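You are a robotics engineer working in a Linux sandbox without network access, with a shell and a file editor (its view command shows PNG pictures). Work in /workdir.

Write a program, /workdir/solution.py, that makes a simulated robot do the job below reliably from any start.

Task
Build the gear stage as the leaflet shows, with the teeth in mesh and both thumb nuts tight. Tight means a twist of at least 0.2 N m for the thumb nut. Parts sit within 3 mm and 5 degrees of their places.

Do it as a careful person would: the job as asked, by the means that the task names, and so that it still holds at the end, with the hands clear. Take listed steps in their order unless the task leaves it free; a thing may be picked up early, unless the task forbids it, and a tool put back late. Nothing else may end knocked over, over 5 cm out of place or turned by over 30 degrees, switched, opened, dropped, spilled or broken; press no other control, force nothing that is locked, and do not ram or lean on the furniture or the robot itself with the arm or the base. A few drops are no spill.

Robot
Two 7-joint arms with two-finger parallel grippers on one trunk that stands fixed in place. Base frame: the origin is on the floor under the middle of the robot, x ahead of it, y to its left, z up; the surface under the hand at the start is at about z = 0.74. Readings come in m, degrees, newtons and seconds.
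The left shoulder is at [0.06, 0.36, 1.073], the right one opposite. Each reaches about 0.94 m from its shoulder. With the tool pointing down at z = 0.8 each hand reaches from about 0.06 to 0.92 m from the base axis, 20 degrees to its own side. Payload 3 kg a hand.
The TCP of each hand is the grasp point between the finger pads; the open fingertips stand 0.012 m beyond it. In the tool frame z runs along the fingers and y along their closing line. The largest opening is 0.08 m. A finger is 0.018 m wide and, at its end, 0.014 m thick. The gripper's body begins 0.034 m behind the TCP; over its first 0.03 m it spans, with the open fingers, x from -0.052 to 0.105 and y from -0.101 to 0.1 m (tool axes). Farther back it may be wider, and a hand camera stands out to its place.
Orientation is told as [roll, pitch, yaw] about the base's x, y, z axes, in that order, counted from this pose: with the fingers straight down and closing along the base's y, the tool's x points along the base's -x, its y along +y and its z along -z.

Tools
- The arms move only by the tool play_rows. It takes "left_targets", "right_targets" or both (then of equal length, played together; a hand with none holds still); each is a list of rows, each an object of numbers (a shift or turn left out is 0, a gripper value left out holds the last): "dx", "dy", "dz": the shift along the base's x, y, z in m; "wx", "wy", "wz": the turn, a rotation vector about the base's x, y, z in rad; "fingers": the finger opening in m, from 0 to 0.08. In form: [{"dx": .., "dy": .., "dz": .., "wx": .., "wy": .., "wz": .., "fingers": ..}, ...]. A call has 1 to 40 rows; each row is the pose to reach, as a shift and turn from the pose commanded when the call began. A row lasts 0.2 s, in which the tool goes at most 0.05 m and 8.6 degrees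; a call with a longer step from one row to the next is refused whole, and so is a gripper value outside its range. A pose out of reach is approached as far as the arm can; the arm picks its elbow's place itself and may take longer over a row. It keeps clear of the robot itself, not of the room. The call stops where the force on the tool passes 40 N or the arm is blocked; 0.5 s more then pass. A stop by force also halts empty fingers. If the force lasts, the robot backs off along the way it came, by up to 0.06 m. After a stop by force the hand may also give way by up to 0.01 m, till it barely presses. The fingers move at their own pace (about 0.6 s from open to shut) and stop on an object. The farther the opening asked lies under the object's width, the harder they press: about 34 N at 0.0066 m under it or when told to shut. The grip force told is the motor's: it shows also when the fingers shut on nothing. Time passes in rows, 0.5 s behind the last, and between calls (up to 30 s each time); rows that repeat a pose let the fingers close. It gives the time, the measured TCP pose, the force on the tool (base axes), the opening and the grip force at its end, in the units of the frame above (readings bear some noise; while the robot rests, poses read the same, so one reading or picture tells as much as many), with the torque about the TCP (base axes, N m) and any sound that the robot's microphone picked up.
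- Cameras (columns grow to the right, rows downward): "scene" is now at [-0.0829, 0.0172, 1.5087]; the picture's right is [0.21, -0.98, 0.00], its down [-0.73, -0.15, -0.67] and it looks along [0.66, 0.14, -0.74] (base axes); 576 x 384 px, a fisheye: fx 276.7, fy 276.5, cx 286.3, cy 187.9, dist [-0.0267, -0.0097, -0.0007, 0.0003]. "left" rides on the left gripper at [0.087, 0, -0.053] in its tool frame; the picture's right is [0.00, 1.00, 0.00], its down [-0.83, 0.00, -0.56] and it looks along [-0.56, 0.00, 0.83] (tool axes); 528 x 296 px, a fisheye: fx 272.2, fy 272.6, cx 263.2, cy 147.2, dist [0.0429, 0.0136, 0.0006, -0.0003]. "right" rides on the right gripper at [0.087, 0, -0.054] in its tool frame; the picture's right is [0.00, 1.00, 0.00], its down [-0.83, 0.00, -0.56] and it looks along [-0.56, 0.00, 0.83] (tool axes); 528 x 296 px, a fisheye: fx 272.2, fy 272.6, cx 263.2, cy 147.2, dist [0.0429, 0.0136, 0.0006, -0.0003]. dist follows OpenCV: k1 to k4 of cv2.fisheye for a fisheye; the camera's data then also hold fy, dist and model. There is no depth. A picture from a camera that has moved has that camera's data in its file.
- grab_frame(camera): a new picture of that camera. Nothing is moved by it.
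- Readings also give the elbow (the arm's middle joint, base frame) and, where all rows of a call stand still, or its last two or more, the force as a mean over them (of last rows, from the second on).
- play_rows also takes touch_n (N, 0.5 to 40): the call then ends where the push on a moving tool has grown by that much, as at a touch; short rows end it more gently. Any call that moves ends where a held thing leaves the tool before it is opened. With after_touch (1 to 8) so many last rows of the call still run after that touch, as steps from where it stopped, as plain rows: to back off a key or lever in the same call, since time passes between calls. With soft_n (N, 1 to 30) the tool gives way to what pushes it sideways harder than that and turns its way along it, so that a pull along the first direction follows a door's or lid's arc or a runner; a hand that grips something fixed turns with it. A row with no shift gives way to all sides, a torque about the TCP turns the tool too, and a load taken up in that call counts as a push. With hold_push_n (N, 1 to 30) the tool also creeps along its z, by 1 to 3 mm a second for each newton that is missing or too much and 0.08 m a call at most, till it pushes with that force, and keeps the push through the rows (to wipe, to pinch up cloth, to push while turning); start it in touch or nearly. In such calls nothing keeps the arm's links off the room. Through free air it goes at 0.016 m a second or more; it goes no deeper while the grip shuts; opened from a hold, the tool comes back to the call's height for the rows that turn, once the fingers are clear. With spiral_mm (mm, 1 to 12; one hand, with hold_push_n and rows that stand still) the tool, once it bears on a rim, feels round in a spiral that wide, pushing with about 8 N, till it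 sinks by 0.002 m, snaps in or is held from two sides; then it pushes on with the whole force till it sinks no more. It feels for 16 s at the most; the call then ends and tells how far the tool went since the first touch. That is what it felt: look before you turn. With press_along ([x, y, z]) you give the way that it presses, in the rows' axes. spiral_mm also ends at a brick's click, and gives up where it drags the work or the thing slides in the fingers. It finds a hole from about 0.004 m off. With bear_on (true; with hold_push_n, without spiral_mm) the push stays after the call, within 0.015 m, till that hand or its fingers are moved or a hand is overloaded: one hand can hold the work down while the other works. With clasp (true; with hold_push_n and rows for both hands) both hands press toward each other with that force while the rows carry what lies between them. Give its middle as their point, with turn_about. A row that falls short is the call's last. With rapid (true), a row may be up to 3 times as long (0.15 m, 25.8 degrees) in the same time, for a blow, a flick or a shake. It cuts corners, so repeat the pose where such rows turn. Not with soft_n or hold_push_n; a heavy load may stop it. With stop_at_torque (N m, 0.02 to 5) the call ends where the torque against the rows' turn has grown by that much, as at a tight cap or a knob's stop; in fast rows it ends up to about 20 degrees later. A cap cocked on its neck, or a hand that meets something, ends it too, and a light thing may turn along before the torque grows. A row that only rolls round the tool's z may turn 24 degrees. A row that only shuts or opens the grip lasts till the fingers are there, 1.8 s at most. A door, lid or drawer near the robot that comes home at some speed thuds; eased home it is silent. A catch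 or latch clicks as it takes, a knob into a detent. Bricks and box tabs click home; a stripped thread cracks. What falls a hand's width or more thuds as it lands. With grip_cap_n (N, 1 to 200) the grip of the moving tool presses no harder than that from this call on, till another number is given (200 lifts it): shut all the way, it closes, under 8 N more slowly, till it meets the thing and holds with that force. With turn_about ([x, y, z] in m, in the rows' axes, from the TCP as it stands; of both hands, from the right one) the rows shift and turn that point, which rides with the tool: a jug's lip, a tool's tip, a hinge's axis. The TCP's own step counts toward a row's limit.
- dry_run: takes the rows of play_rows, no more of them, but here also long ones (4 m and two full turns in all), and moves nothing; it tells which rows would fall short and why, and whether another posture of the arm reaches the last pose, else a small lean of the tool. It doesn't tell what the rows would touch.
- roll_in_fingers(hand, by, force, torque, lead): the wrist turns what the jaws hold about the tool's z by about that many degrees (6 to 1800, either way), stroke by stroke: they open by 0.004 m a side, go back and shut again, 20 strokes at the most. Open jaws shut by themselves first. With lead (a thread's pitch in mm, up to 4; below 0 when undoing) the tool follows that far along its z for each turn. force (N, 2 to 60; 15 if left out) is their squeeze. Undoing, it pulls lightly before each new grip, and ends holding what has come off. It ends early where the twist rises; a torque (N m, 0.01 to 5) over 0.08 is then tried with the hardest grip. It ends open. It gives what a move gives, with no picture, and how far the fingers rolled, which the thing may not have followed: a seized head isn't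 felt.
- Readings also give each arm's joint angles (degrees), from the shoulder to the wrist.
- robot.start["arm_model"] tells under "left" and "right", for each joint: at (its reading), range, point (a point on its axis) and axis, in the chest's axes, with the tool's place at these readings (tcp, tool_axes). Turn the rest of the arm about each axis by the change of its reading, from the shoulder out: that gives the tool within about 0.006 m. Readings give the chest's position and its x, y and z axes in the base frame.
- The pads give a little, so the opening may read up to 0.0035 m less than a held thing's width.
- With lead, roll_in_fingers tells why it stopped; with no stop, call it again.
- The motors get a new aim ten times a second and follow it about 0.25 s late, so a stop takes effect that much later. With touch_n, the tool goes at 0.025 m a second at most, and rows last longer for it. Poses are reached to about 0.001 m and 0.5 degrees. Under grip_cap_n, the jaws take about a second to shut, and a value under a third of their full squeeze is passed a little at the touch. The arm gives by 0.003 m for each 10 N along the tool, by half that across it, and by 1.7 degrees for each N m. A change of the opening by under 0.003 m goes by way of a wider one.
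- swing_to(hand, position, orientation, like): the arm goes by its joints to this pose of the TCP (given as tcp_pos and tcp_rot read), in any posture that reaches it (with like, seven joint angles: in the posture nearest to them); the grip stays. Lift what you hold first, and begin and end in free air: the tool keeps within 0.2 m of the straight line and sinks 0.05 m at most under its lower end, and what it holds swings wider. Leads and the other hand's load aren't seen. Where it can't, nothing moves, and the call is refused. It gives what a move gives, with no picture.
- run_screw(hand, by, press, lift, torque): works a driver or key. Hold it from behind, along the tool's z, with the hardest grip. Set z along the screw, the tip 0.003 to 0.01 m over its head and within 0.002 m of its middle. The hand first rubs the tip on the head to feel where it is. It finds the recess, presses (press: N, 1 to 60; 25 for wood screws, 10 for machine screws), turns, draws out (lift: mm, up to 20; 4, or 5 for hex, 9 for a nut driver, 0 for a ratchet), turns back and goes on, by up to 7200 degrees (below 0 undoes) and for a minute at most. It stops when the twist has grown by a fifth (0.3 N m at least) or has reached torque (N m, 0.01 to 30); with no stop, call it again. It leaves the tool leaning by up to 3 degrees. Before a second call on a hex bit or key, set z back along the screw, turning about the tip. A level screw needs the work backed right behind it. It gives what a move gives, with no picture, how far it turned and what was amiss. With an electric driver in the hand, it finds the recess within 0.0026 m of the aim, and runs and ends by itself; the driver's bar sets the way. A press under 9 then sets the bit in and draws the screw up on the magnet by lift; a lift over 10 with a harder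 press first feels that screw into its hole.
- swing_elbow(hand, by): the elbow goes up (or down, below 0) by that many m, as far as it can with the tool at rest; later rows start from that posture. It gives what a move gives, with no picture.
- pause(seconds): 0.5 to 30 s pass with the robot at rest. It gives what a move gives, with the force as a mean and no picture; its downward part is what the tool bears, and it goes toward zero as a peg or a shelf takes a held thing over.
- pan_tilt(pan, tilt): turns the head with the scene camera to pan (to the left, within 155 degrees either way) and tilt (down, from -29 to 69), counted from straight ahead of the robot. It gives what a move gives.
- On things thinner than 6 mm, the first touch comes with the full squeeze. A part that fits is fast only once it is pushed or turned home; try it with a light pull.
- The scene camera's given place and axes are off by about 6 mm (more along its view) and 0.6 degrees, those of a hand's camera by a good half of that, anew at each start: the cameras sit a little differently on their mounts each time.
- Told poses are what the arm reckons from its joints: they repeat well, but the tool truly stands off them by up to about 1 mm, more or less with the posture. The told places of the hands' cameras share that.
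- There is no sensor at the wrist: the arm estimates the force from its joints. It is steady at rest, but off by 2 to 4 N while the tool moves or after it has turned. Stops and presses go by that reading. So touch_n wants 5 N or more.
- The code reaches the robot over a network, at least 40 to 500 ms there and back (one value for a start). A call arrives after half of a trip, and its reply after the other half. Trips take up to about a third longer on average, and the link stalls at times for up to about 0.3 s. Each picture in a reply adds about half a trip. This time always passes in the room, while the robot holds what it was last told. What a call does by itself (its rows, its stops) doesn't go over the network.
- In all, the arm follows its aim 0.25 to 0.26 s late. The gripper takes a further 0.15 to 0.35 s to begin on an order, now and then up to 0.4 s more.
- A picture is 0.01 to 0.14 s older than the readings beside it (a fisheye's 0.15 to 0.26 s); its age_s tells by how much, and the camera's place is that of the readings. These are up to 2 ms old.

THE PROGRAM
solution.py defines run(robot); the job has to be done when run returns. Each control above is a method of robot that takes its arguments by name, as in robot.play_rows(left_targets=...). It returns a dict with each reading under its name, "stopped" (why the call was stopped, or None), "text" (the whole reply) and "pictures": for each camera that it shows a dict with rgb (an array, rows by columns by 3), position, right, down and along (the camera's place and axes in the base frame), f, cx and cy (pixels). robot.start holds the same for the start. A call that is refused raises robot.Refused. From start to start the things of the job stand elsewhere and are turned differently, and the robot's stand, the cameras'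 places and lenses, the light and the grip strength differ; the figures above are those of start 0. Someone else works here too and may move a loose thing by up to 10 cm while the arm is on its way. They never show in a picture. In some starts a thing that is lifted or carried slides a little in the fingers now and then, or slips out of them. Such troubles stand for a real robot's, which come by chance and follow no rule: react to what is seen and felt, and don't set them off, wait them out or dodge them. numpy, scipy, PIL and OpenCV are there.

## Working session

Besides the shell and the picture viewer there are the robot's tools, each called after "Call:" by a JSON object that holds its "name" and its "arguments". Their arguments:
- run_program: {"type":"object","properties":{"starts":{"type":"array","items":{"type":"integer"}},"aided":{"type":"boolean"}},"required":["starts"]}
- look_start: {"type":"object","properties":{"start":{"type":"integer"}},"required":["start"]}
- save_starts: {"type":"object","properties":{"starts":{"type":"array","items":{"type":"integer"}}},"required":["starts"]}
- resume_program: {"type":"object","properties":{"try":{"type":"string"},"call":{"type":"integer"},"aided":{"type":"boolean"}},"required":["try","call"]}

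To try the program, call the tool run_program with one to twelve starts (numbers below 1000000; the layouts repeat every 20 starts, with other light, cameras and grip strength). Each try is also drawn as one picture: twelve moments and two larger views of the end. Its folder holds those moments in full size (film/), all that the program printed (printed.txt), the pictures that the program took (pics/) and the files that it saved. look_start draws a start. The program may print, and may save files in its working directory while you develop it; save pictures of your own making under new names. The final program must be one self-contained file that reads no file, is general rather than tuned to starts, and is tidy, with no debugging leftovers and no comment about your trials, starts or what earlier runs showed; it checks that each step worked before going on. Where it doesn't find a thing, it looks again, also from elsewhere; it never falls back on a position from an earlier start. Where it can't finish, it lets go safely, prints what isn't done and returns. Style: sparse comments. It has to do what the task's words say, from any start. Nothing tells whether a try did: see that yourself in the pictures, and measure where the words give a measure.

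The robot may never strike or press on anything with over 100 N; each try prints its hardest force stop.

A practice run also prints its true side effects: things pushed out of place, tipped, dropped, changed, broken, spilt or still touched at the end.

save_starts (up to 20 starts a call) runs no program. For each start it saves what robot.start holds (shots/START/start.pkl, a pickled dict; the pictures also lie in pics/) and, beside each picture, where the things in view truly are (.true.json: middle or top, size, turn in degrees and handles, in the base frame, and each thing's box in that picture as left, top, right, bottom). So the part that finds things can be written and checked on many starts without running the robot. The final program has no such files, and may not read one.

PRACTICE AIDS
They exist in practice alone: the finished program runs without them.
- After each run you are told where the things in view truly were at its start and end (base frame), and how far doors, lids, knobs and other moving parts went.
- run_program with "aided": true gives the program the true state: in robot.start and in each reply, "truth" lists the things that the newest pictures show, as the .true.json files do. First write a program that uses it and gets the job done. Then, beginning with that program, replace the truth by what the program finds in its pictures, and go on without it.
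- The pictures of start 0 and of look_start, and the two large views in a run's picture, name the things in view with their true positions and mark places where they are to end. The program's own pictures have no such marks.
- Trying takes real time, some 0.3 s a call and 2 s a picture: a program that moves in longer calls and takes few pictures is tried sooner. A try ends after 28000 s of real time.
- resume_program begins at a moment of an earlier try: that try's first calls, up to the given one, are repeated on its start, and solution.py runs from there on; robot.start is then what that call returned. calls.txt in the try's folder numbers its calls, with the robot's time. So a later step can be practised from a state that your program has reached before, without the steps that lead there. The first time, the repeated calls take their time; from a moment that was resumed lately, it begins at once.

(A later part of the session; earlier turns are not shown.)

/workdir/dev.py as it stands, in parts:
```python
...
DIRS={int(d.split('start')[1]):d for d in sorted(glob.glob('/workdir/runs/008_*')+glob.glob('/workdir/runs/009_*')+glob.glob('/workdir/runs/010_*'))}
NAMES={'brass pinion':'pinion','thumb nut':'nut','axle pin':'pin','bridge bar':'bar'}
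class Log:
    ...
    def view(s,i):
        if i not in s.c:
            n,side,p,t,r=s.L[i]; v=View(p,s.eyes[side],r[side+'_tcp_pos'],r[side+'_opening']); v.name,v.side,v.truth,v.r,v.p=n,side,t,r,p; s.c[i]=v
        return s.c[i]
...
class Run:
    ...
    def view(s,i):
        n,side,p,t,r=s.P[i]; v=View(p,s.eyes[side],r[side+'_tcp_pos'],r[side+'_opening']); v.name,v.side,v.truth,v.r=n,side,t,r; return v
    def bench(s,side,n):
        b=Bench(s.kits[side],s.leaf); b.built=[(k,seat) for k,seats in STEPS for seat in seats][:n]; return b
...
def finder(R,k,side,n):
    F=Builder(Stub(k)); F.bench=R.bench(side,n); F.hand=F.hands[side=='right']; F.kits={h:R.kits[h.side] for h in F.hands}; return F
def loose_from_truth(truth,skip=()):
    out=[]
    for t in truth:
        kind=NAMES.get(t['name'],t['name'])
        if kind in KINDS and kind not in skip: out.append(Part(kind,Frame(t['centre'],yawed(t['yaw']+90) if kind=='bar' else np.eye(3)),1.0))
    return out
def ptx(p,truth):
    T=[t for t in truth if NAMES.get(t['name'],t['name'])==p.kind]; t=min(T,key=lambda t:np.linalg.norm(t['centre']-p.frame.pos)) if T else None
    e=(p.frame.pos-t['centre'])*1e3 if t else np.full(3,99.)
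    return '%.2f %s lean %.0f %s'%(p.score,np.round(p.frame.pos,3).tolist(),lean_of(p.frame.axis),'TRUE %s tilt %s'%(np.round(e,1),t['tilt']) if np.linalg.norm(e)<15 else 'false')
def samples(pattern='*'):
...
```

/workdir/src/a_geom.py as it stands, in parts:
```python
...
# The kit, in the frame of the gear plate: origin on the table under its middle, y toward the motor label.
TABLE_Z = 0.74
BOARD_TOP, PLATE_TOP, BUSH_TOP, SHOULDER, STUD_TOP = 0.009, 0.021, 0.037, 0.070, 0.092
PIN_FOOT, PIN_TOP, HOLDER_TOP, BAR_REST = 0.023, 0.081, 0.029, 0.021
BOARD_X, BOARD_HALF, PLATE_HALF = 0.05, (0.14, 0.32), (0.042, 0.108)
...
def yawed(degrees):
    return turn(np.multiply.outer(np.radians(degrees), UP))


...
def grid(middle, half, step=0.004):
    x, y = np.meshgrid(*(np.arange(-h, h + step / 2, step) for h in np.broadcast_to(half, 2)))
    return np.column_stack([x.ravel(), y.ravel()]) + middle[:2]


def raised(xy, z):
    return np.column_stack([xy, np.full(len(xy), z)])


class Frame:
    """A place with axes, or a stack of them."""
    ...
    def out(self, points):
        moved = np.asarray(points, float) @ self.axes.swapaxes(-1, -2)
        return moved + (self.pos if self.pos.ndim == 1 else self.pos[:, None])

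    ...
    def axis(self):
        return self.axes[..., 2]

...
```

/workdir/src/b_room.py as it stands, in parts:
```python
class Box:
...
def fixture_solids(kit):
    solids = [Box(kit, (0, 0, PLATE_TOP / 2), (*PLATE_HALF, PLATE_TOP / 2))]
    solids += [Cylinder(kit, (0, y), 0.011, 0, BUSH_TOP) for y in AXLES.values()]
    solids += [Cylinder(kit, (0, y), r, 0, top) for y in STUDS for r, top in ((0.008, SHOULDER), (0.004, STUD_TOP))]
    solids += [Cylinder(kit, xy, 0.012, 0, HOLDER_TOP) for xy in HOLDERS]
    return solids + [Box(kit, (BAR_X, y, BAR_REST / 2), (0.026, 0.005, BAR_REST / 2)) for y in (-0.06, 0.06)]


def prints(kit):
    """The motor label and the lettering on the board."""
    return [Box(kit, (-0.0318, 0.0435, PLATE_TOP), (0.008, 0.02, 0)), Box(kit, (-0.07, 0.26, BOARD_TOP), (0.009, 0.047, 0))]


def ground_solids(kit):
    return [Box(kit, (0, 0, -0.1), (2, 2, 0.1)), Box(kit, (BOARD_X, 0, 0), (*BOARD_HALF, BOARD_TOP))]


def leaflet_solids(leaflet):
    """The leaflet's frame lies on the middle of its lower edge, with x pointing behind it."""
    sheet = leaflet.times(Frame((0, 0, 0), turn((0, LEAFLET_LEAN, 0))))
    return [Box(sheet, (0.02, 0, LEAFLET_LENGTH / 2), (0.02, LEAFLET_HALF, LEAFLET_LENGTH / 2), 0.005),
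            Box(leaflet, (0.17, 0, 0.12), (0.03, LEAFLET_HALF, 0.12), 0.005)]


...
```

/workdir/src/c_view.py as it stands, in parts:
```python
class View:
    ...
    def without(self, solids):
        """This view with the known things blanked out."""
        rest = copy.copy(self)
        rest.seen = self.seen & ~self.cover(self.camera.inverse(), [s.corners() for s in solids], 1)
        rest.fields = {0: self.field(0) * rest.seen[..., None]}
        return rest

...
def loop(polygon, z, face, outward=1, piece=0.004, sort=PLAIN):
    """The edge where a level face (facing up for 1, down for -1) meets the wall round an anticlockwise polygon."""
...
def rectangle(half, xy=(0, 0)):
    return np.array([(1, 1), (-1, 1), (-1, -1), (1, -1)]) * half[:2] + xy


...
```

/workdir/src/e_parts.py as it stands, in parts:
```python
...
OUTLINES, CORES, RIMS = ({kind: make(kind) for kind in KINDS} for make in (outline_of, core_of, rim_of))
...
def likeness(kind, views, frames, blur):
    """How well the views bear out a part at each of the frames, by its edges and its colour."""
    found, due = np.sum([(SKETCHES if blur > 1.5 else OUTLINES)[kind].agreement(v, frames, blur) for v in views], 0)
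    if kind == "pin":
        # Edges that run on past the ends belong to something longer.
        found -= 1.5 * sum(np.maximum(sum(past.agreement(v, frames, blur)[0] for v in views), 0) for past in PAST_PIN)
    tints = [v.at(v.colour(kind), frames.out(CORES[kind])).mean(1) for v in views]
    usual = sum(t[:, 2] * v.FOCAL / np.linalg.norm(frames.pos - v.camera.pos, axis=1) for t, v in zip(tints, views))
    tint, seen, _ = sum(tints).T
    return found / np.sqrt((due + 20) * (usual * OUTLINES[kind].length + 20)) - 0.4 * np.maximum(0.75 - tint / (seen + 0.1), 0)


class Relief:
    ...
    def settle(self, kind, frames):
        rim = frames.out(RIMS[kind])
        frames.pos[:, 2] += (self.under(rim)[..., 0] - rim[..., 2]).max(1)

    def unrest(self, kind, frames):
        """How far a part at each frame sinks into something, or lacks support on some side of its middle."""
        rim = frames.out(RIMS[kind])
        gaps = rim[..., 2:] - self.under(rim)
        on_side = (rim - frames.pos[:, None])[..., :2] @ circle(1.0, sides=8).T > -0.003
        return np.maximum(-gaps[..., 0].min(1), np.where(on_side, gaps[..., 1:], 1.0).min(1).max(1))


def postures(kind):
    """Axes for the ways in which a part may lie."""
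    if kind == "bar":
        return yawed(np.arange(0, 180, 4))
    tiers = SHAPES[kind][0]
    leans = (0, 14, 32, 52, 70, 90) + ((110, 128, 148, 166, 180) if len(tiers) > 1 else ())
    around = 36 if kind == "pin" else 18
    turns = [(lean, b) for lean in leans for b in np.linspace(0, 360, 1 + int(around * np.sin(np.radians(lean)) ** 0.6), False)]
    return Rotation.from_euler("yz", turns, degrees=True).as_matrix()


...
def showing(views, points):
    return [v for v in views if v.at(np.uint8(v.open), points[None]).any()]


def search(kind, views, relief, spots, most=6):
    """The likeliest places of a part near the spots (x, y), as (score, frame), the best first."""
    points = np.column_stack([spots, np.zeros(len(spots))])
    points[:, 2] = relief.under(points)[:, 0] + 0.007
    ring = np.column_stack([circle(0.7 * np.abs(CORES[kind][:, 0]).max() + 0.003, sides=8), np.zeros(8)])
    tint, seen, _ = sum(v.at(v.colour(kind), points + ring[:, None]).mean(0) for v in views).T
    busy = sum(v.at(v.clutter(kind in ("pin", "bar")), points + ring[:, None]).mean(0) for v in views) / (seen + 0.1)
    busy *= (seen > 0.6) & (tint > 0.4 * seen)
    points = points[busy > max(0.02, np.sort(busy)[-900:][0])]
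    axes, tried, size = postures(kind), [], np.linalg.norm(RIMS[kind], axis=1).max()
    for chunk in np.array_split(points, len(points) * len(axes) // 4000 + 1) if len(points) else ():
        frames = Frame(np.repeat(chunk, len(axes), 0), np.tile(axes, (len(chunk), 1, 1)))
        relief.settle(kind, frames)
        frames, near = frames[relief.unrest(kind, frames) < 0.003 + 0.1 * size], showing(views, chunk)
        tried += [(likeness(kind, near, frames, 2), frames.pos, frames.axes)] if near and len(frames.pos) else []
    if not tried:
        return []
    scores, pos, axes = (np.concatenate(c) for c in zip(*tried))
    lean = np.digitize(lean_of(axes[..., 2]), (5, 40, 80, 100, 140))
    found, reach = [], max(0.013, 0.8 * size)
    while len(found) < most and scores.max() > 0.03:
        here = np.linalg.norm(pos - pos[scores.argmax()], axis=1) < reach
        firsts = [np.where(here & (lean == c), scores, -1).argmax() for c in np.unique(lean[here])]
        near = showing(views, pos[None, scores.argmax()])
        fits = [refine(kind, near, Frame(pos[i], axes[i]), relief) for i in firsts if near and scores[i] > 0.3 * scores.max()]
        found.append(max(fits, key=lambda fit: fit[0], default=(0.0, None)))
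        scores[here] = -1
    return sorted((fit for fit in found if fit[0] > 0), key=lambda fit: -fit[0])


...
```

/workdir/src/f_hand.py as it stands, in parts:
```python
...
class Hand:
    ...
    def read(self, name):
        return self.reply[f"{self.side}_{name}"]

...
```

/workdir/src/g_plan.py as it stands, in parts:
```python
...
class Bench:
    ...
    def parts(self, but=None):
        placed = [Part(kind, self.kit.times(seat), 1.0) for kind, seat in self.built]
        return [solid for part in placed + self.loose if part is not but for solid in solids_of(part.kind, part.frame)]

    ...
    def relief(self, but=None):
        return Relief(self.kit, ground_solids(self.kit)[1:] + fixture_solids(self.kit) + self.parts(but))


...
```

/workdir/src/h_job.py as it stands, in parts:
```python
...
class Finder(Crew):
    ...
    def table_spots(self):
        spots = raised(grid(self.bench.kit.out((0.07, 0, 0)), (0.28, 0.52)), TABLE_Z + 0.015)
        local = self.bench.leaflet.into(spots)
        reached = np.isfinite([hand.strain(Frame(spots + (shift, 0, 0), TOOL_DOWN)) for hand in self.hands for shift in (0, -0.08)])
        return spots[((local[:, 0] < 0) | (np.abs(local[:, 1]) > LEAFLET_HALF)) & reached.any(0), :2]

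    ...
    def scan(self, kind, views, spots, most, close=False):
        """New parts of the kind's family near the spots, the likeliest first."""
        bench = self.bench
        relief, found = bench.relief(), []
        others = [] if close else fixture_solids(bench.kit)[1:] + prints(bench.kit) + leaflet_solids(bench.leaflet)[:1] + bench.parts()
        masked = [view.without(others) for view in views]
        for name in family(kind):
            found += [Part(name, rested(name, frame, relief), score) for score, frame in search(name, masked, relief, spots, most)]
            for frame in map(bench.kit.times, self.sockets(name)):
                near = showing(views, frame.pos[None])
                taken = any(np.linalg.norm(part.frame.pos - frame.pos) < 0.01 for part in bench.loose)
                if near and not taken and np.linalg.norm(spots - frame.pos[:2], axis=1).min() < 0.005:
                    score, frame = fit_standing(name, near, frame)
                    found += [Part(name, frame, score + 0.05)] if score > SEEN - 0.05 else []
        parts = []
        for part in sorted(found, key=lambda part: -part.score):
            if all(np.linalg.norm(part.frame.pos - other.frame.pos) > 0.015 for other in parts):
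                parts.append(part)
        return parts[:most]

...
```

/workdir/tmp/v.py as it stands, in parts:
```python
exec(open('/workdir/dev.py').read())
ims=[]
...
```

View /workdir/tmp/a.png

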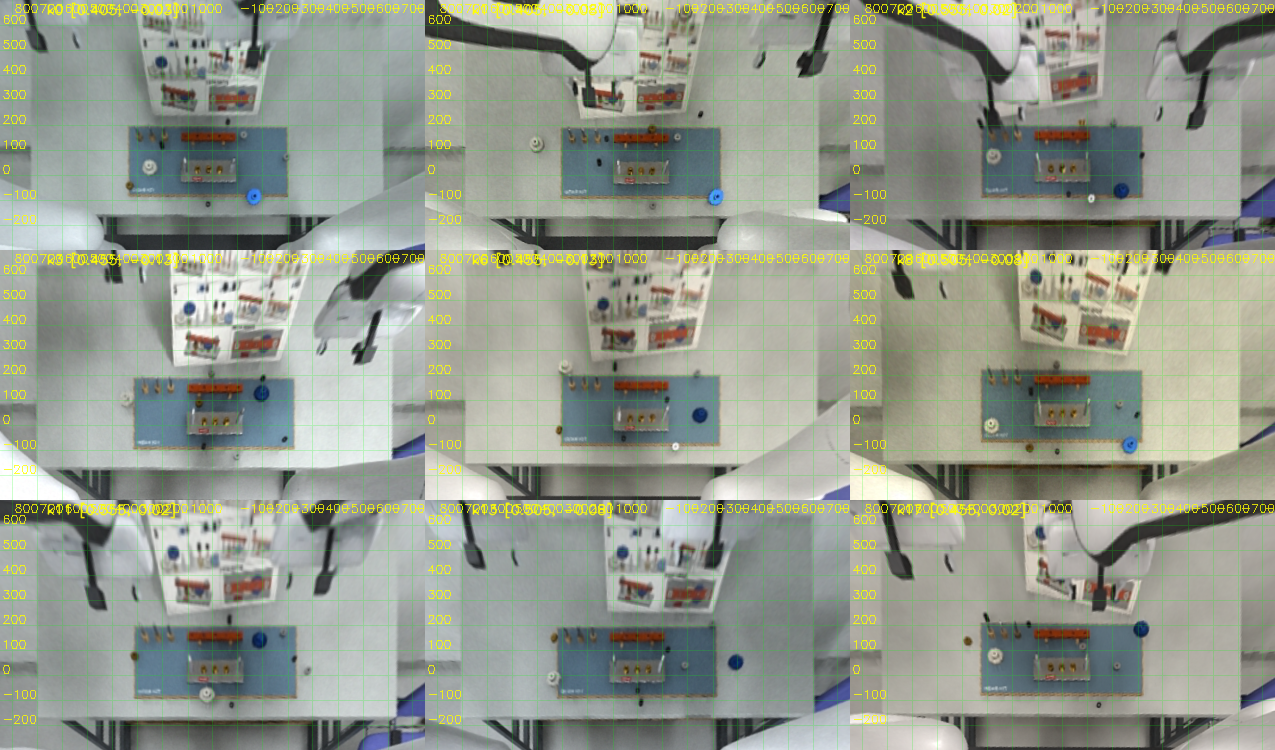

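```bash
cd /workdir && python3 - <<'EOF'
p='/workdir/src/a_geom.py'; s=open(p).read()
s=s.replace("TABLE_Z = 0.74\n","TABLE_Z, TABLE_X, TABLE_HALF = 0.74, 0.19, (0.35, 0.7)\n")
open(p,'w').write(s)
p='/workdir/src/b_room.py'; s=open(p).read()
s=s.replace('''def ground_solids(kit):''','''def borders(kit):
    """Narrow strips along the edges of the plate, the board and the table."""
    lines = [(PLATE_HALF, 0, PLATE_TOP, 0.001), (PLATE_HALF, 0, BOARD_TOP, 0.0005), (BOARD_HALF, BOARD_X, 0, 0.001),
             (np.subtract(BOARD_HALF, 0.003), BOARD_X, BOARD_TOP, 0.0035), (np.add(TABLE_HALF, 0.02), TABLE_X, 0, 0.024)]
    return [Box(kit, middle, np.abs(way) / 2 + (width, width, 0)) for half, x, z, width in lines
            for middle, way in zip(*loop(rectangle(half, (x, 0)), z, 1, piece=0.08)[:2])]


def ground_solids(kit):''')
open(p,'w').write(s)
p='/workdir/src/e_parts.py'; s=open(p).read()
s=s.replace('''    return found / np.sqrt((due + 20) * (usual * OUTLINES[kind].length + 20)) - 0.4 * np.maximum(0.75 - tint / (seen + 0.1), 0)
''','''    # A standing pin mirrors the ground and has no colour of its own.
    off_colour = np.maximum(0.75 - tint / (seen + 0.1), 0) * (kind != "pin" or np.abs(frames.axis[:, 2]) < 0.8)
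    return found / np.sqrt((due + 20) * (usual * OUTLINES[kind].length + 20)) - 0.4 * off_colour
''')
s=s.replace('''    leans = (0, 14, 32, 52, 70, 90) + ((110, 128, 148, 166, 180) if len(tiers) > 1 else ())
''','''    leans = (52, 70, 80, 90) if kind == "pin" else (0, 14, 32, 52, 70, 90) + (110, 128, 148, 166, 180) * (len(tiers) > 1)
''')
old=s[s.index("    points = points[busy > max"):s.index("    if not tried:")]
new='''    likely, axes = points[busy > max(0.02, np.sort(busy)[-900:][0])], postures(kind)
    batches = [(chunk, axes) for chunk in np.array_split(likely, len(likely) * len(axes) // 4000 + 1)]
    if kind == "pin":
        batches += [(chunk, yawed([0])) for chunk in np.array_split(points, len(points) // 4000 + 1)]
    tried, size = [], np.linalg.norm(RIMS[kind], axis=1).max()
    for chunk, axes in (batch for batch in batches if len(batch[0])):
        frames = Frame(np.repeat(chunk, len(axes), 0), np.tile(axes, (len(chunk), 1, 1)))
        relief.settle(kind, frames)
        frames, near = frames[relief.unrest(kind, frames) < 0.003 + 0.1 * size], showing(views, chunk)
        tried += [(likeness(kind, near, frames, 2), frames.pos, frames.axes)] if near and len(frames.pos) else []
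'''
s=s.replace(old,new)
open(p,'w').write(s)
p='/workdir/src/h_job.py'; s=open(p).read()
s=s.replace("spots = raised(grid(self.bench.kit.out((0.07, 0, 0)), (0.28, 0.52)), TABLE_Z + 0.015)","spots = self.bench.kit.out(raised(grid((TABLE_X - 0.07, 0), np.subtract(TABLE_HALF, (0.074, 0.1))), 0.015))")
s=s.replace('''        others = [] if close else fixture_solids(bench.kit)[1:] + prints(bench.kit) + leaflet_solids(bench.leaflet)[:1] + bench.parts()
''','''        others = fixture_solids(bench.kit)[1:] + prints(bench.kit) + leaflet_solids(bench.leaflet)[:1] + bench.parts()
        others = others + borders(bench.kit) if kind == "pin" else [] if close else others
''')
open(p,'w').write(s)
EOF
cat > evalpins.py <<'EOF'
exec(open('/workdir/dev.py').read())
def per(p,vs,F): 
    b=F.bench; others=fixture_solids(b.kit)[1:]+prints(b.kit)+leaflet_solids(b.leaflet)[:1]+b.parts()+borders(b.kit)
    return str([round(float(likeness('pin',[v.without(others)],p.frame[None],0)[0]),2) for v in vs])
def case(R,k,far,near,T,built=0):
    vs=[R.view(i) for i in far]; F=finder(R,k,vs[0].side,built)
    truth=sum([p[3] for p in R.P[2:18]],[]); truth=list({(t['name'],round(t['centre'][0],2),round(t['centre'][1],2)):t for t in truth}.values())
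    F.bench.loose=loose_from_truth(truth,('pin',)); now=[t for v in vs for t in v.truth if t['name']=='axle pin']+[T]
    F.bench.loose+=loose_from_truth([t for t in now if t['tilt']==0 and abs(t['centre'][2]-0.778)<0.002 and np.linalg.norm(np.subtract(t['centre'],T['centre']))>0.01])
    spots=F.table_spots(); spots=spots[np.linalg.norm(spots-T['centre'][:2],axis=1)<0.25]
    t=time.time(); r=F.scan('pin',vs,spots,4); print(k,far,'%.1f'%(time.time()-t),*['\n      '+ptx(p,now)+per(p,vs,F) for p in r if p.score>0.15])
    for pr in near:
        vs=[R.view(i) for i in pr]
        r=F.scan('pin',vs,grid(np.array(T['centre'])+0.003,0.018,0.003),1,close=True); print('   close',*[ptx(p,[T])+per(p,vs,F) for p in r])
R=Run('016_start42'); T=dict(name='axle pin',centre=[0.642,0.061,0.754],tilt=90)
for far in ([31,32],[59,60],[53,54],[66,67]): case(R,42,far,[],T,2)
for R,k,a,b,T in samples('017*'): case(R,k,[a,a+1],[[a+2,a+3],[a+3,a+4]],T)
EOF
python3 evalpins.py
```

```text
42 [31, 32] 2.6 
      0.54 [0.459, 0.113, 0.745] lean 90 false[0.33, -0.35] 
      0.48 [0.459, 0.191, 0.745] lean 90 false[0.35, -0.3] 
      0.47 [0.626, 0.068, 0.779] lean 15 false[0.09, 0.58]
42 [59, 60] 1.7 
      0.49 [0.643, 0.063, 0.754] lean 90 TRUE [0.6 1.6 0.2] tilt 90[0.47, 0.29] 
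      0.23 [0.742, -0.152, 0.764] lean 70 false[-0.3, 0.23] 
      0.20 [0.449, -0.074, 0.754] lean 90 false[0.15, -0.11] 
      0.20 [0.846, -0.098, 0.745] lean 90 false[0.13, 0.13]
42 [53, 54] 1.8 
      0.57 [0.642, 0.064, 0.754] lean 90 TRUE [0.1 2.9 0.2] tilt 90[0.46, 0.41] 
      0.46 [0.468, -0.084, 0.789] lean 0 false[-0.03, 0.47] 
      0.46 [0.689, 0.291, 0.791] lean 0 false[0.0, -0.0] 
      0.28 [0.538, 0.124, 0.766] lean 90 false[0.05, 0.25]
42 [66, 67] 1.0 
      0.51 [0.627, -0.06, 0.779] lean 10 false[0.51, 0.0] 
      0.46 [0.553, -0.019, 0.781] lean 76 false[0.46, -0.3] 
      0.45 [0.595, -0.025, 0.79] lean 0 false[0.36, 0.0] 
      0.35 [0.693, 0.287, 0.792] lean 0 false[0.0, 0.14]
43 [18, 19] 1.8 
      0.50 [0.553, -0.014, 0.754] lean 90 TRUE [ 1.5 -1.9  0.2] tilt 90[0.45, 0.34] 
      0.21 [0.767, 0.039, 0.745] lean 90 false[-0.3, 0.15] 
      0.21 [0.741, 0.037, 0.745] lean 90 false[-0.3, 0.16] 
      0.18 [0.79, 0.038, 0.745] lean 90 false[-0.3, 0.14]
   close 0.42 [0.547, -0.012, 0.754] lean 90 TRUE [-3.8 -0.2  0.2] tilt 90[0.28, 0.19]
   close 0.41 [0.556, -0.014, 0.754] lean 90 TRUE [ 4.7 -1.6  0.2] tilt 90[0.37, 0.38]
43 [23, 24] 2.1 
      0.55 [0.528, 0.03, 0.754] lean 90 TRUE [ 1.5 -0.8  0.2] tilt 90[0.4, 0.48] 
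      0.52 [0.566, -0.02, 0.754] lean 90 TRUE [ 2.  -0.3  0.2] tilt 90[0.54, 0.37] 
      0.38 [0.719, 0.038, 0.745] lean 90 false[-0.3, 0.38] 
      0.24 [0.691, -0.008, 0.745] lean 90 false[-0.3, 0.22]
   close 0.40 [0.56, -0.017, 0.754] lean 90 TRUE [-3.6  3.2  0.2] tilt 90[0.11, 0.17]
   close 0.49 [0.561, -0.017, 0.754] lean 90 TRUE [-3.2  3.1  0.2] tilt 90[0.32, 0.4]
43 [28, 29] 2.4 
      0.61 [0.781, 0.123, 0.745] lean 90 false[-0.3, 0.22] 
      0.54 [0.406, 0.078, 0.754] lean 90 TRUE [ 4.7 -2.4  0.2] tilt 90[0.38, -0.3] 
      0.49 [0.785, 0.079, 0.745] lean 90 false[-0.3, 0.45] 
      0.46 [0.781, 0.054, 0.769] lean 8 false[0.0, 0.46]
   close 0.32 [0.602, -0.034, 0.77] lean 49 false[0.35, 0.22]
   close 0.28 [0.586, -0.021, 0.769] lean 60 false[0.25, 0.12]
49 [18, 19] 2.7 
      0.56 [0.508, 0.131, 0.754] lean 90 TRUE [ 4.9 -0.6  0.2] tilt 90[0.56, 0.24] 
      0.26 [0.59, 0.277, 0.778] lean 0 false[0.26, -0.02] 
      0.24 [0.594, 0.301, 0.754] lean 81 false[0.2, 0.1] 
      0.23 [0.424, 0.126, 0.778] lean 63 false[-0.06, 0.2]
   close 0.37 [0.499, 0.134, 0.754] lean 90 TRUE [-3.7  2.1  0.2] tilt 90[0.11, 0.49]
   close 0.42 [0.505, 0.133, 0.754] lean 90 TRUE [2.1 1.3 0.2] tilt 90[0.29, 0.38]
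49 [23, 24] 1.5 
      0.59 [0.781, 0.218, 0.769] lean 0 false[0.0, 0.47] 
      0.49 [0.509, 0.13, 0.754] lean 90 TRUE [ 6.2 -1.7  0.2] tilt 90[-0.23, 0.42] 
      0.48 [0.526, 0.12, 0.774] lean 90 false[-0.27, 0.28] 
      0.39 [0.764, 0.198, 0.745] lean 90 false[-0.3, 0.31]
   close 0.38 [0.668, 0.002, 0.745] lean 90 TRUE [-6.2  2.5  0.2] tilt 90[0.41, 0.04]
   close 0.19 [0.673, 0.001, 0.747] lean 82 TRUE [-0.8  2.2  2.3] tilt 90[0.25, 0.1]
49 [28, 29] 2.1 
      0.46 [0.496, 0.085, 0.754] lean 90 TRUE [2.8 1.4 0.2] tilt 90[0.23, 0.43] 
      0.39 [0.736, 0.198, 0.769] lean 11 false[0.0, 0.39] 
      0.34 [0.717, 0.207, 0.769] lean 9 false[0.0, 0.34] 
      0.24 [0.673, 0.0, 0.745] lean 90 TRUE [-1.   1.5  0.2] tilt 90[-0.3, 0.24]
   close 0.26 [0.526, 0.13, 0.754] lean 90 TRUE [-0.5 10.5  0.2] tilt 90[-0.02, 0.05]
   close 0.23 [0.53, 0.124, 0.772] lean 62 false[0.3, 0.04]
52 [18, 19] 1.8 
      0.52 [0.504, 0.063, 0.754] lean 90 TRUE [1.5 1.7 0.2] tilt 90[0.34, 0.35] 
      0.45 [0.667, 0.162, 0.77] lean 17 false[0.0, 0.45] 
      0.44 [0.588, 0.275, 0.778] lean 0 false[0.16, 0.03] 
      0.31 [0.589, -0.142, 0.778] lean 0 false[0.28, 0.0]
   close 0.35 [0.504, 0.062, 0.756] lean 83 TRUE [1.8 0.8 2.5] tilt 90[0.36, 0.23]
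   close 0.38 [0.502, 0.062, 0.754] lean 90 TRUE [0.5 1.3 0.2] tilt 90[0.28, 0.29]
52 [23, 24] 1.9 
      0.49 [0.498, 0.055, 0.757] lean 77 TRUE [-7.3 -6.8  3.4] tilt 90[0.43, 0.49] 
      0.26 [0.317, 0.218, 0.778] lean 0 false[0.13, 0.0] 
      0.24 [0.328, 0.196, 0.778] lean 0 false[0.16, 0.0] 
      0.22 [0.397, 0.126, 0.766] lean 90 false[-0.15, 0.2]
   close 0.52 [0.506, 0.061, 0.754] lean 90 false[0.36, 0.42]
   close 0.48 [0.506, 0.06, 0.754] lean 90 false[0.38, 0.23]
52 [28, 29] 2.4 
      0.57 [0.502, 0.059, 0.754] lean 90 TRUE [-3.5 -2.6  0.2] tilt 90[0.55, 0.46] 
      0.28 [0.674, 0.175, 0.745] lean 90 false[0.23, 0.21] 
      0.23 [0.711, 0.173, 0.745] lean 90 false[-0.12, 0.22]
   close 0.69 [0.483, 0.185, 0.778] lean 0 TRUE [-0.3 -0.  -0. ] tilt 0[0.62, 0.5]
   close 0.54 [0.483, 0.185, 0.778] lean 0 TRUE [-0.  -0.2 -0. ] tilt 0[0.54, 0.34]
```

```bash
cd /workdir && wc -l src/*.py && cat build.sh && ls
```

```text
  126 src/a_geom.py
  109 src/b_room.py
  198 src/c_view.py
   89 src/d_kit.py
  219 src/e_parts.py
  116 src/f_hand.py
  226 src/g_plan.py
  501 src/h_job.py
 1584 total
#!/bin/bash
cd /workdir; cat src/*.py > solution.py; [ "$1" = final ] || cat devhook.py $@ >> solution.py; python3 -c "import ast;ast.parse(open('solution.py').read())"; python3 -m pyflakes solution.py 2>/dev/null | head; wc -l solution.py
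both.sh
build.sh
calall.py
collect.py
dev.py
devhook.py
droppins.py
evalclose.py
evalheld.py
evalpins.py
evalplan.py
evalsurvey.py
lib0.py
mkparts.py
mont.py
nut1.py
pics
runs
sheet.py
shots
showclose.py
solution.py
src
start0
tmp
vis0.py
```

```bash
cd /workdir && cat src/a_geom.py src/b_room.py
```

```text
"""Builds the gear stage of the leaflet: pins, gears, spacers, bridge bar and thumb nuts."""
import collections
import copy
import functools
import itertools

import cv2
import numpy as np
from scipy import ndimage
from scipy.spatial.transform import Rotation

MM = 1e-3
UP = np.array([0.0, 0.0, 1.0])
TOOL_DOWN = np.diag([-1.0, 1.0, -1.0])
CAMERA_PLACE = (0.0866, 0.0, -0.0535)

# The kit, in the frame of the gear plate: origin on the table under its middle, y toward the motor label.
TABLE_Z, TABLE_X, TABLE_HALF = 0.74, 0.19, (0.35, 0.7)
BOARD_TOP, PLATE_TOP, BUSH_TOP, SHOULDER, STUD_TOP = 0.009, 0.021, 0.037, 0.070, 0.092
PIN_FOOT, PIN_TOP, HOLDER_TOP, BAR_REST = 0.023, 0.081, 0.029, 0.021
BOARD_X, BOARD_HALF, PLATE_HALF = 0.05, (0.14, 0.32), (0.042, 0.108)
AXLES = {"motor": 0.042, "middle": 0.0, "output": -0.042}
STUDS = (0.088, -0.088)
HOLDERS = [(0.135, 0.17), (0.135, 0.22), (0.135, 0.27)]
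BAR_X, BAR_HALF = 0.13, (0.014, 0.106, 0.004)
LEAFLET_HALF, LEAFLET_LENGTH, LEAFLET_LEAN = 0.21, 0.302, np.radians(29)

# Round parts as tiers of (radius, bottom, top, teeth) about their middle, and the radius of the bore.
SHAPES = {
    "pin": ([(0.005, -0.029, 0.029, 0)], 0.0),
    "pinion": ([(0.016, -0.005, 0.005, 14)], 0.0052),
    "double gear": ([(0.030, -0.0105, -0.0005, 28), (0.016, -0.0005, 0.0105, 14)], 0.0052),
    "output gear": ([(0.030, -0.0105, -0.0005, 28), (0.0115, -0.0005, 0.0105, 0)], 0.0052),
    "short spacer": ([(0.009, -0.0055, 0.0055, 0)], 0.0054),
    "long spacer": ([(0.009, -0.011, 0.011, 0)], 0.0054),
    "nut": ([(0.0087, -0.008, -0.003, 0), (0.0128, -0.003, 0.008, 0)], 0.0041),
}

# For a hold from above: the height of the TCP over the part's middle, and the width between the pads.
GRIPS = {"pin": (0.016, 0.010), "pinion": (0.0085, 0.032), "double gear": (0.013, 0.032), "output gear": (0.013, 0.023),
         "short spacer": (0.008, 0.018), "long spacer": (0.0065, 0.018), "nut": (0.0075, 0.0256), "bar": (0.006, 0.028)}

# Colours as ranges of log(red / green), log(blue / green) and green.
STEEL, BLACK = ((-0.12, 0.13), (-0.22, 0.12), (45, 255)), ((-0.15, 0.15), (-0.2, 0.2), (0, 78))
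COLOURS = {
    "pin": STEEL, "nut": STEEL, "short spacer": BLACK, "long spacer": BLACK,
    "pinion": ((0.0, 0.6), (-1.8, -0.5), (10, 255)),
    "double gear": ((-0.1, 0.15), (-0.3, 0.05), (55, 255)),
    "output gear": ((-1.4, -0.36), (0.33, 1.4), (0, 255)),
    "bar": ((0.55, 1.6), (-1.8, -0.25), (0, 255)),
    "board": ((-0.36, -0.08), (0.0, 0.26), (40, 180)),
}


def unit(v):
    v = np.asarray(v, float)
    return v / (np.linalg.norm(v, axis=-1, keepdims=True) + 1e-12)


def turn(rotvec):
    return Rotation.from_rotvec(rotvec).as_matrix()


def yawed(degrees):
    return turn(np.multiply.outer(np.radians(degrees), UP))


def tool_axes(angles):
    """Tool axes for (roll, pitch, yaw) in degrees."""
    return Rotation.from_euler("xyz", angles, degrees=True).as_matrix() @ TOOL_DOWN


def lean_of(axis):
    return np.degrees(np.arccos(np.clip(axis[..., 2], -1, 1)))


def axes_along(z):
    """Right-handed axes whose third is z and whose second is level."""
    y = unit(np.cross(UP, z)) if abs(z[2]) < 0.99999 else np.array([0.0, 1.0, 0.0])
    return np.column_stack([np.cross(y, z), y, z])


def grid(middle, half, step=0.004):
    x, y = np.meshgrid(*(np.arange(-h, h + step / 2, step) for h in np.broadcast_to(half, 2)))
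    return np.column_stack([x.ravel(), y.ravel()]) + middle[:2]


def raised(xy, z):
    return np.column_stack([xy, np.full(len(xy), z)])


class Frame:
    """A place with axes, or a stack of them."""

    def __init__(self, pos, axes=np.eye(3)):
        self.pos, self.axes = np.array(pos, float), np.array(axes, float)

    def __getitem__(self, index):
        return Frame(self.pos[index], self.axes[index])

    def out(self, points):
        moved = np.asarray(points, float) @ self.axes.swapaxes(-1, -2)
        return moved + (self.pos if self.pos.ndim == 1 else self.pos[:, None])

    def into(self, points):
        return (np.asarray(points, float) - self.pos) @ self.axes

    def times(self, other):
        return Frame(self.pos + (self.axes @ other.pos[..., None])[..., 0], self.axes @ other.axes)

    def inverse(self):
        back = self.axes.swapaxes(-1, -2)
        return Frame(-(back @ self.pos[..., None])[..., 0], back)

    def nudged(self, change):
        """Shifted and turned by (x, y, z, rotation vector), both along the outer axes."""
        change = np.asarray(change, float)
        return Frame(self.pos + change[..., :3], turn(change[..., 3:6]) @ self.axes)

    @property
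    def axis(self):
        return self.axes[..., 2]

    @property
    def yaw(self):
        return float(np.degrees(np.arctan2(self.axes[1, 0], self.axes[0, 0])))


class Box:
    def __init__(self, frame, middle, half, margin=0.0):
        self.frame, self.half, self.margin = frame.times(Frame(middle)), np.array(half, float), margin
        self.reach = np.linalg.norm(half)

    def excess(self, local):
        return np.abs(local) - self.half

    def corners(self):
        return self.frame.out(corners(-self.half, self.half))

    def distance(self, points):
        q = self.excess(self.frame.into(points))
        return np.linalg.norm(np.maximum(q, 0), axis=-1) + np.minimum(q.max(-1), 0) - self.margin


class Cylinder(Box):
    def __init__(self, frame, xy, radius, bottom, top, margin=0.0):
        super().__init__(frame, (*xy, (bottom + top) / 2), (radius, (top - bottom) / 2), margin)

    def excess(self, local):
        return np.stack([np.hypot(local[..., 0], local[..., 1]), np.abs(local[..., 2])], -1) - self.half

    def corners(self):
        return self.frame.out([(*xy, z * self.half[1]) for xy in circle(self.half[0], sides=16) for z in (-1, 1)])


def solids_of(kind, frame):
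    if kind == "bar":
        return [Box(frame, (0, 0, 0), BAR_HALF)]
    return [Cylinder(frame, (0, 0), r, bottom, top) for r, bottom, top, _ in SHAPES[kind][0]]


def fixture_solids(kit):
    solids = [Box(kit, (0, 0, PLATE_TOP / 2), (*PLATE_HALF, PLATE_TOP / 2))]
    solids += [Cylinder(kit, (0, y), 0.011, 0, BUSH_TOP) for y in AXLES.values()]
    solids += [Cylinder(kit, (0, y), r, 0, top) for y in STUDS for r, top in ((0.008, SHOULDER), (0.004, STUD_TOP))]
    solids += [Cylinder(kit, xy, 0.012, 0, HOLDER_TOP) for xy in HOLDERS]
    return solids + [Box(kit, (BAR_X, y, BAR_REST / 2), (0.026, 0.005, BAR_REST / 2)) for y in (-0.06, 0.06)]


def prints(kit):
    """The motor label and the lettering on the board."""
    return [Box(kit, (-0.0318, 0.0435, PLATE_TOP), (0.008, 0.02, 0)), Box(kit, (-0.07, 0.26, BOARD_TOP), (0.009, 0.047, 0))]


def borders(kit):
    """Narrow strips along the edges of the plate, the board and the table."""
    lines = [(PLATE_HALF, 0, PLATE_TOP, 0.001), (PLATE_HALF, 0, BOARD_TOP, 0.0005), (BOARD_HALF, BOARD_X, 0, 0.001),
             (np.subtract(BOARD_HALF, 0.003), BOARD_X, BOARD_TOP, 0.0035), (np.add(TABLE_HALF, 0.02), TABLE_X, 0, 0.024)]
    return [Box(kit, middle, np.abs(way) / 2 + (width, width, 0)) for half, x, z, width in lines
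            for middle, way in zip(*loop(rectangle(half, (x, 0)), z, 1, piece=0.08)[:2])]


def ground_solids(kit):
    return [Box(kit, (0, 0, -0.1), (2, 2, 0.1)), Box(kit, (BOARD_X, 0, 0), (*BOARD_HALF, BOARD_TOP))]


def leaflet_solids(leaflet):
    """The leaflet's frame lies on the middle of its lower edge, with x pointing behind it."""
    sheet = leaflet.times(Frame((0, 0, 0), turn((0, LEAFLET_LEAN, 0))))
    return [Box(sheet, (0.02, 0, LEAFLET_LENGTH / 2), (0.02, LEAFLET_HALF, LEAFLET_LENGTH / 2), 0.005),
            Box(leaflet, (0.17, 0, 0.12), (0.03, LEAFLET_HALF, 0.12), 0.005)]


def box_skin(low, high, spacing):
    ticks = [np.linspace(a, b, int(np.ceil((b - a) / spacing)) + 1) for a, b in zip(low, high)]
    points = np.stack(np.meshgrid(*ticks, indexing="ij"), -1).reshape(-1, 3)
    return points[(np.isclose(points, low) | np.isclose(points, high)).any(1)]


def round_skin(radius, bottom, top, spacing):
    a = np.linspace(0, 2 * np.pi, int(2 * np.pi * radius / spacing) + 4)
    z = np.linspace(bottom, top, int((top - bottom) / spacing) + 2)
    return np.array([(radius * np.cos(t), radius * np.sin(t), h) for t in a for h in z])


def body_skin(spacing):
    """Points on the gripper's body, its camera and the wrist, in the tool frame."""
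    camera = box_skin((-0.0135, -0.021, -0.0135), (0.0135, 0.021, 0.0135), spacing) @ turn((0, np.radians(-34), 0)).T
    lump = box_skin((0.0, -0.025, -0.16), (0.10, 0.025, -0.112), 0.015) @ yawed(135).T
    return np.vstack([
        box_skin((-0.022, -0.102, -0.042), (0.022, 0.102, -0.036), spacing),
        box_skin((-0.028, -0.104, -0.125), (0.028, 0.104, -0.046), 2 * spacing),
        box_skin((-0.053, -0.019, -0.086), (-0.03, 0.019, -0.045), spacing),
        box_skin((0.03, -0.006, -0.10), (0.08, 0.006, -0.068), spacing),
        camera + (0.094, 0, -0.068), lump,
        round_skin(0.05, -0.16, -0.10, 0.015), round_skin(0.068, -0.29, -0.165, 0.02)])


def finger_skin(narrow, wide):
    """Points on the room that the fingers sweep between two openings."""
    a, b = narrow / 2, wide / 2
    one = np.vstack([box_skin((-0.009, a, -0.009), (0.009, b + 0.0145, 0.012), 0.003),
                     box_skin((-0.0105, a + 0.004, -0.022), (0.0105, b + 0.021, -0.011), 0.004),
                     box_skin((-0.0105, a + 0.004, -0.037), (0.0105, b + 0.027, -0.022), 0.004)])
    return np.vstack([one, one * (1, -1, 1)])


BODY, COARSE_BODY = body_skin(0.004), body_skin(0.008)


def clearance(points, solids, enough=0.05):
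    middle = points.mean(0)
    spread = np.linalg.norm(points - middle, axis=1).max()
    near = [s for s in solids if s.distance(middle) < spread + enough]
    return min([enough] + [s.distance(points).min() for s in near])
```

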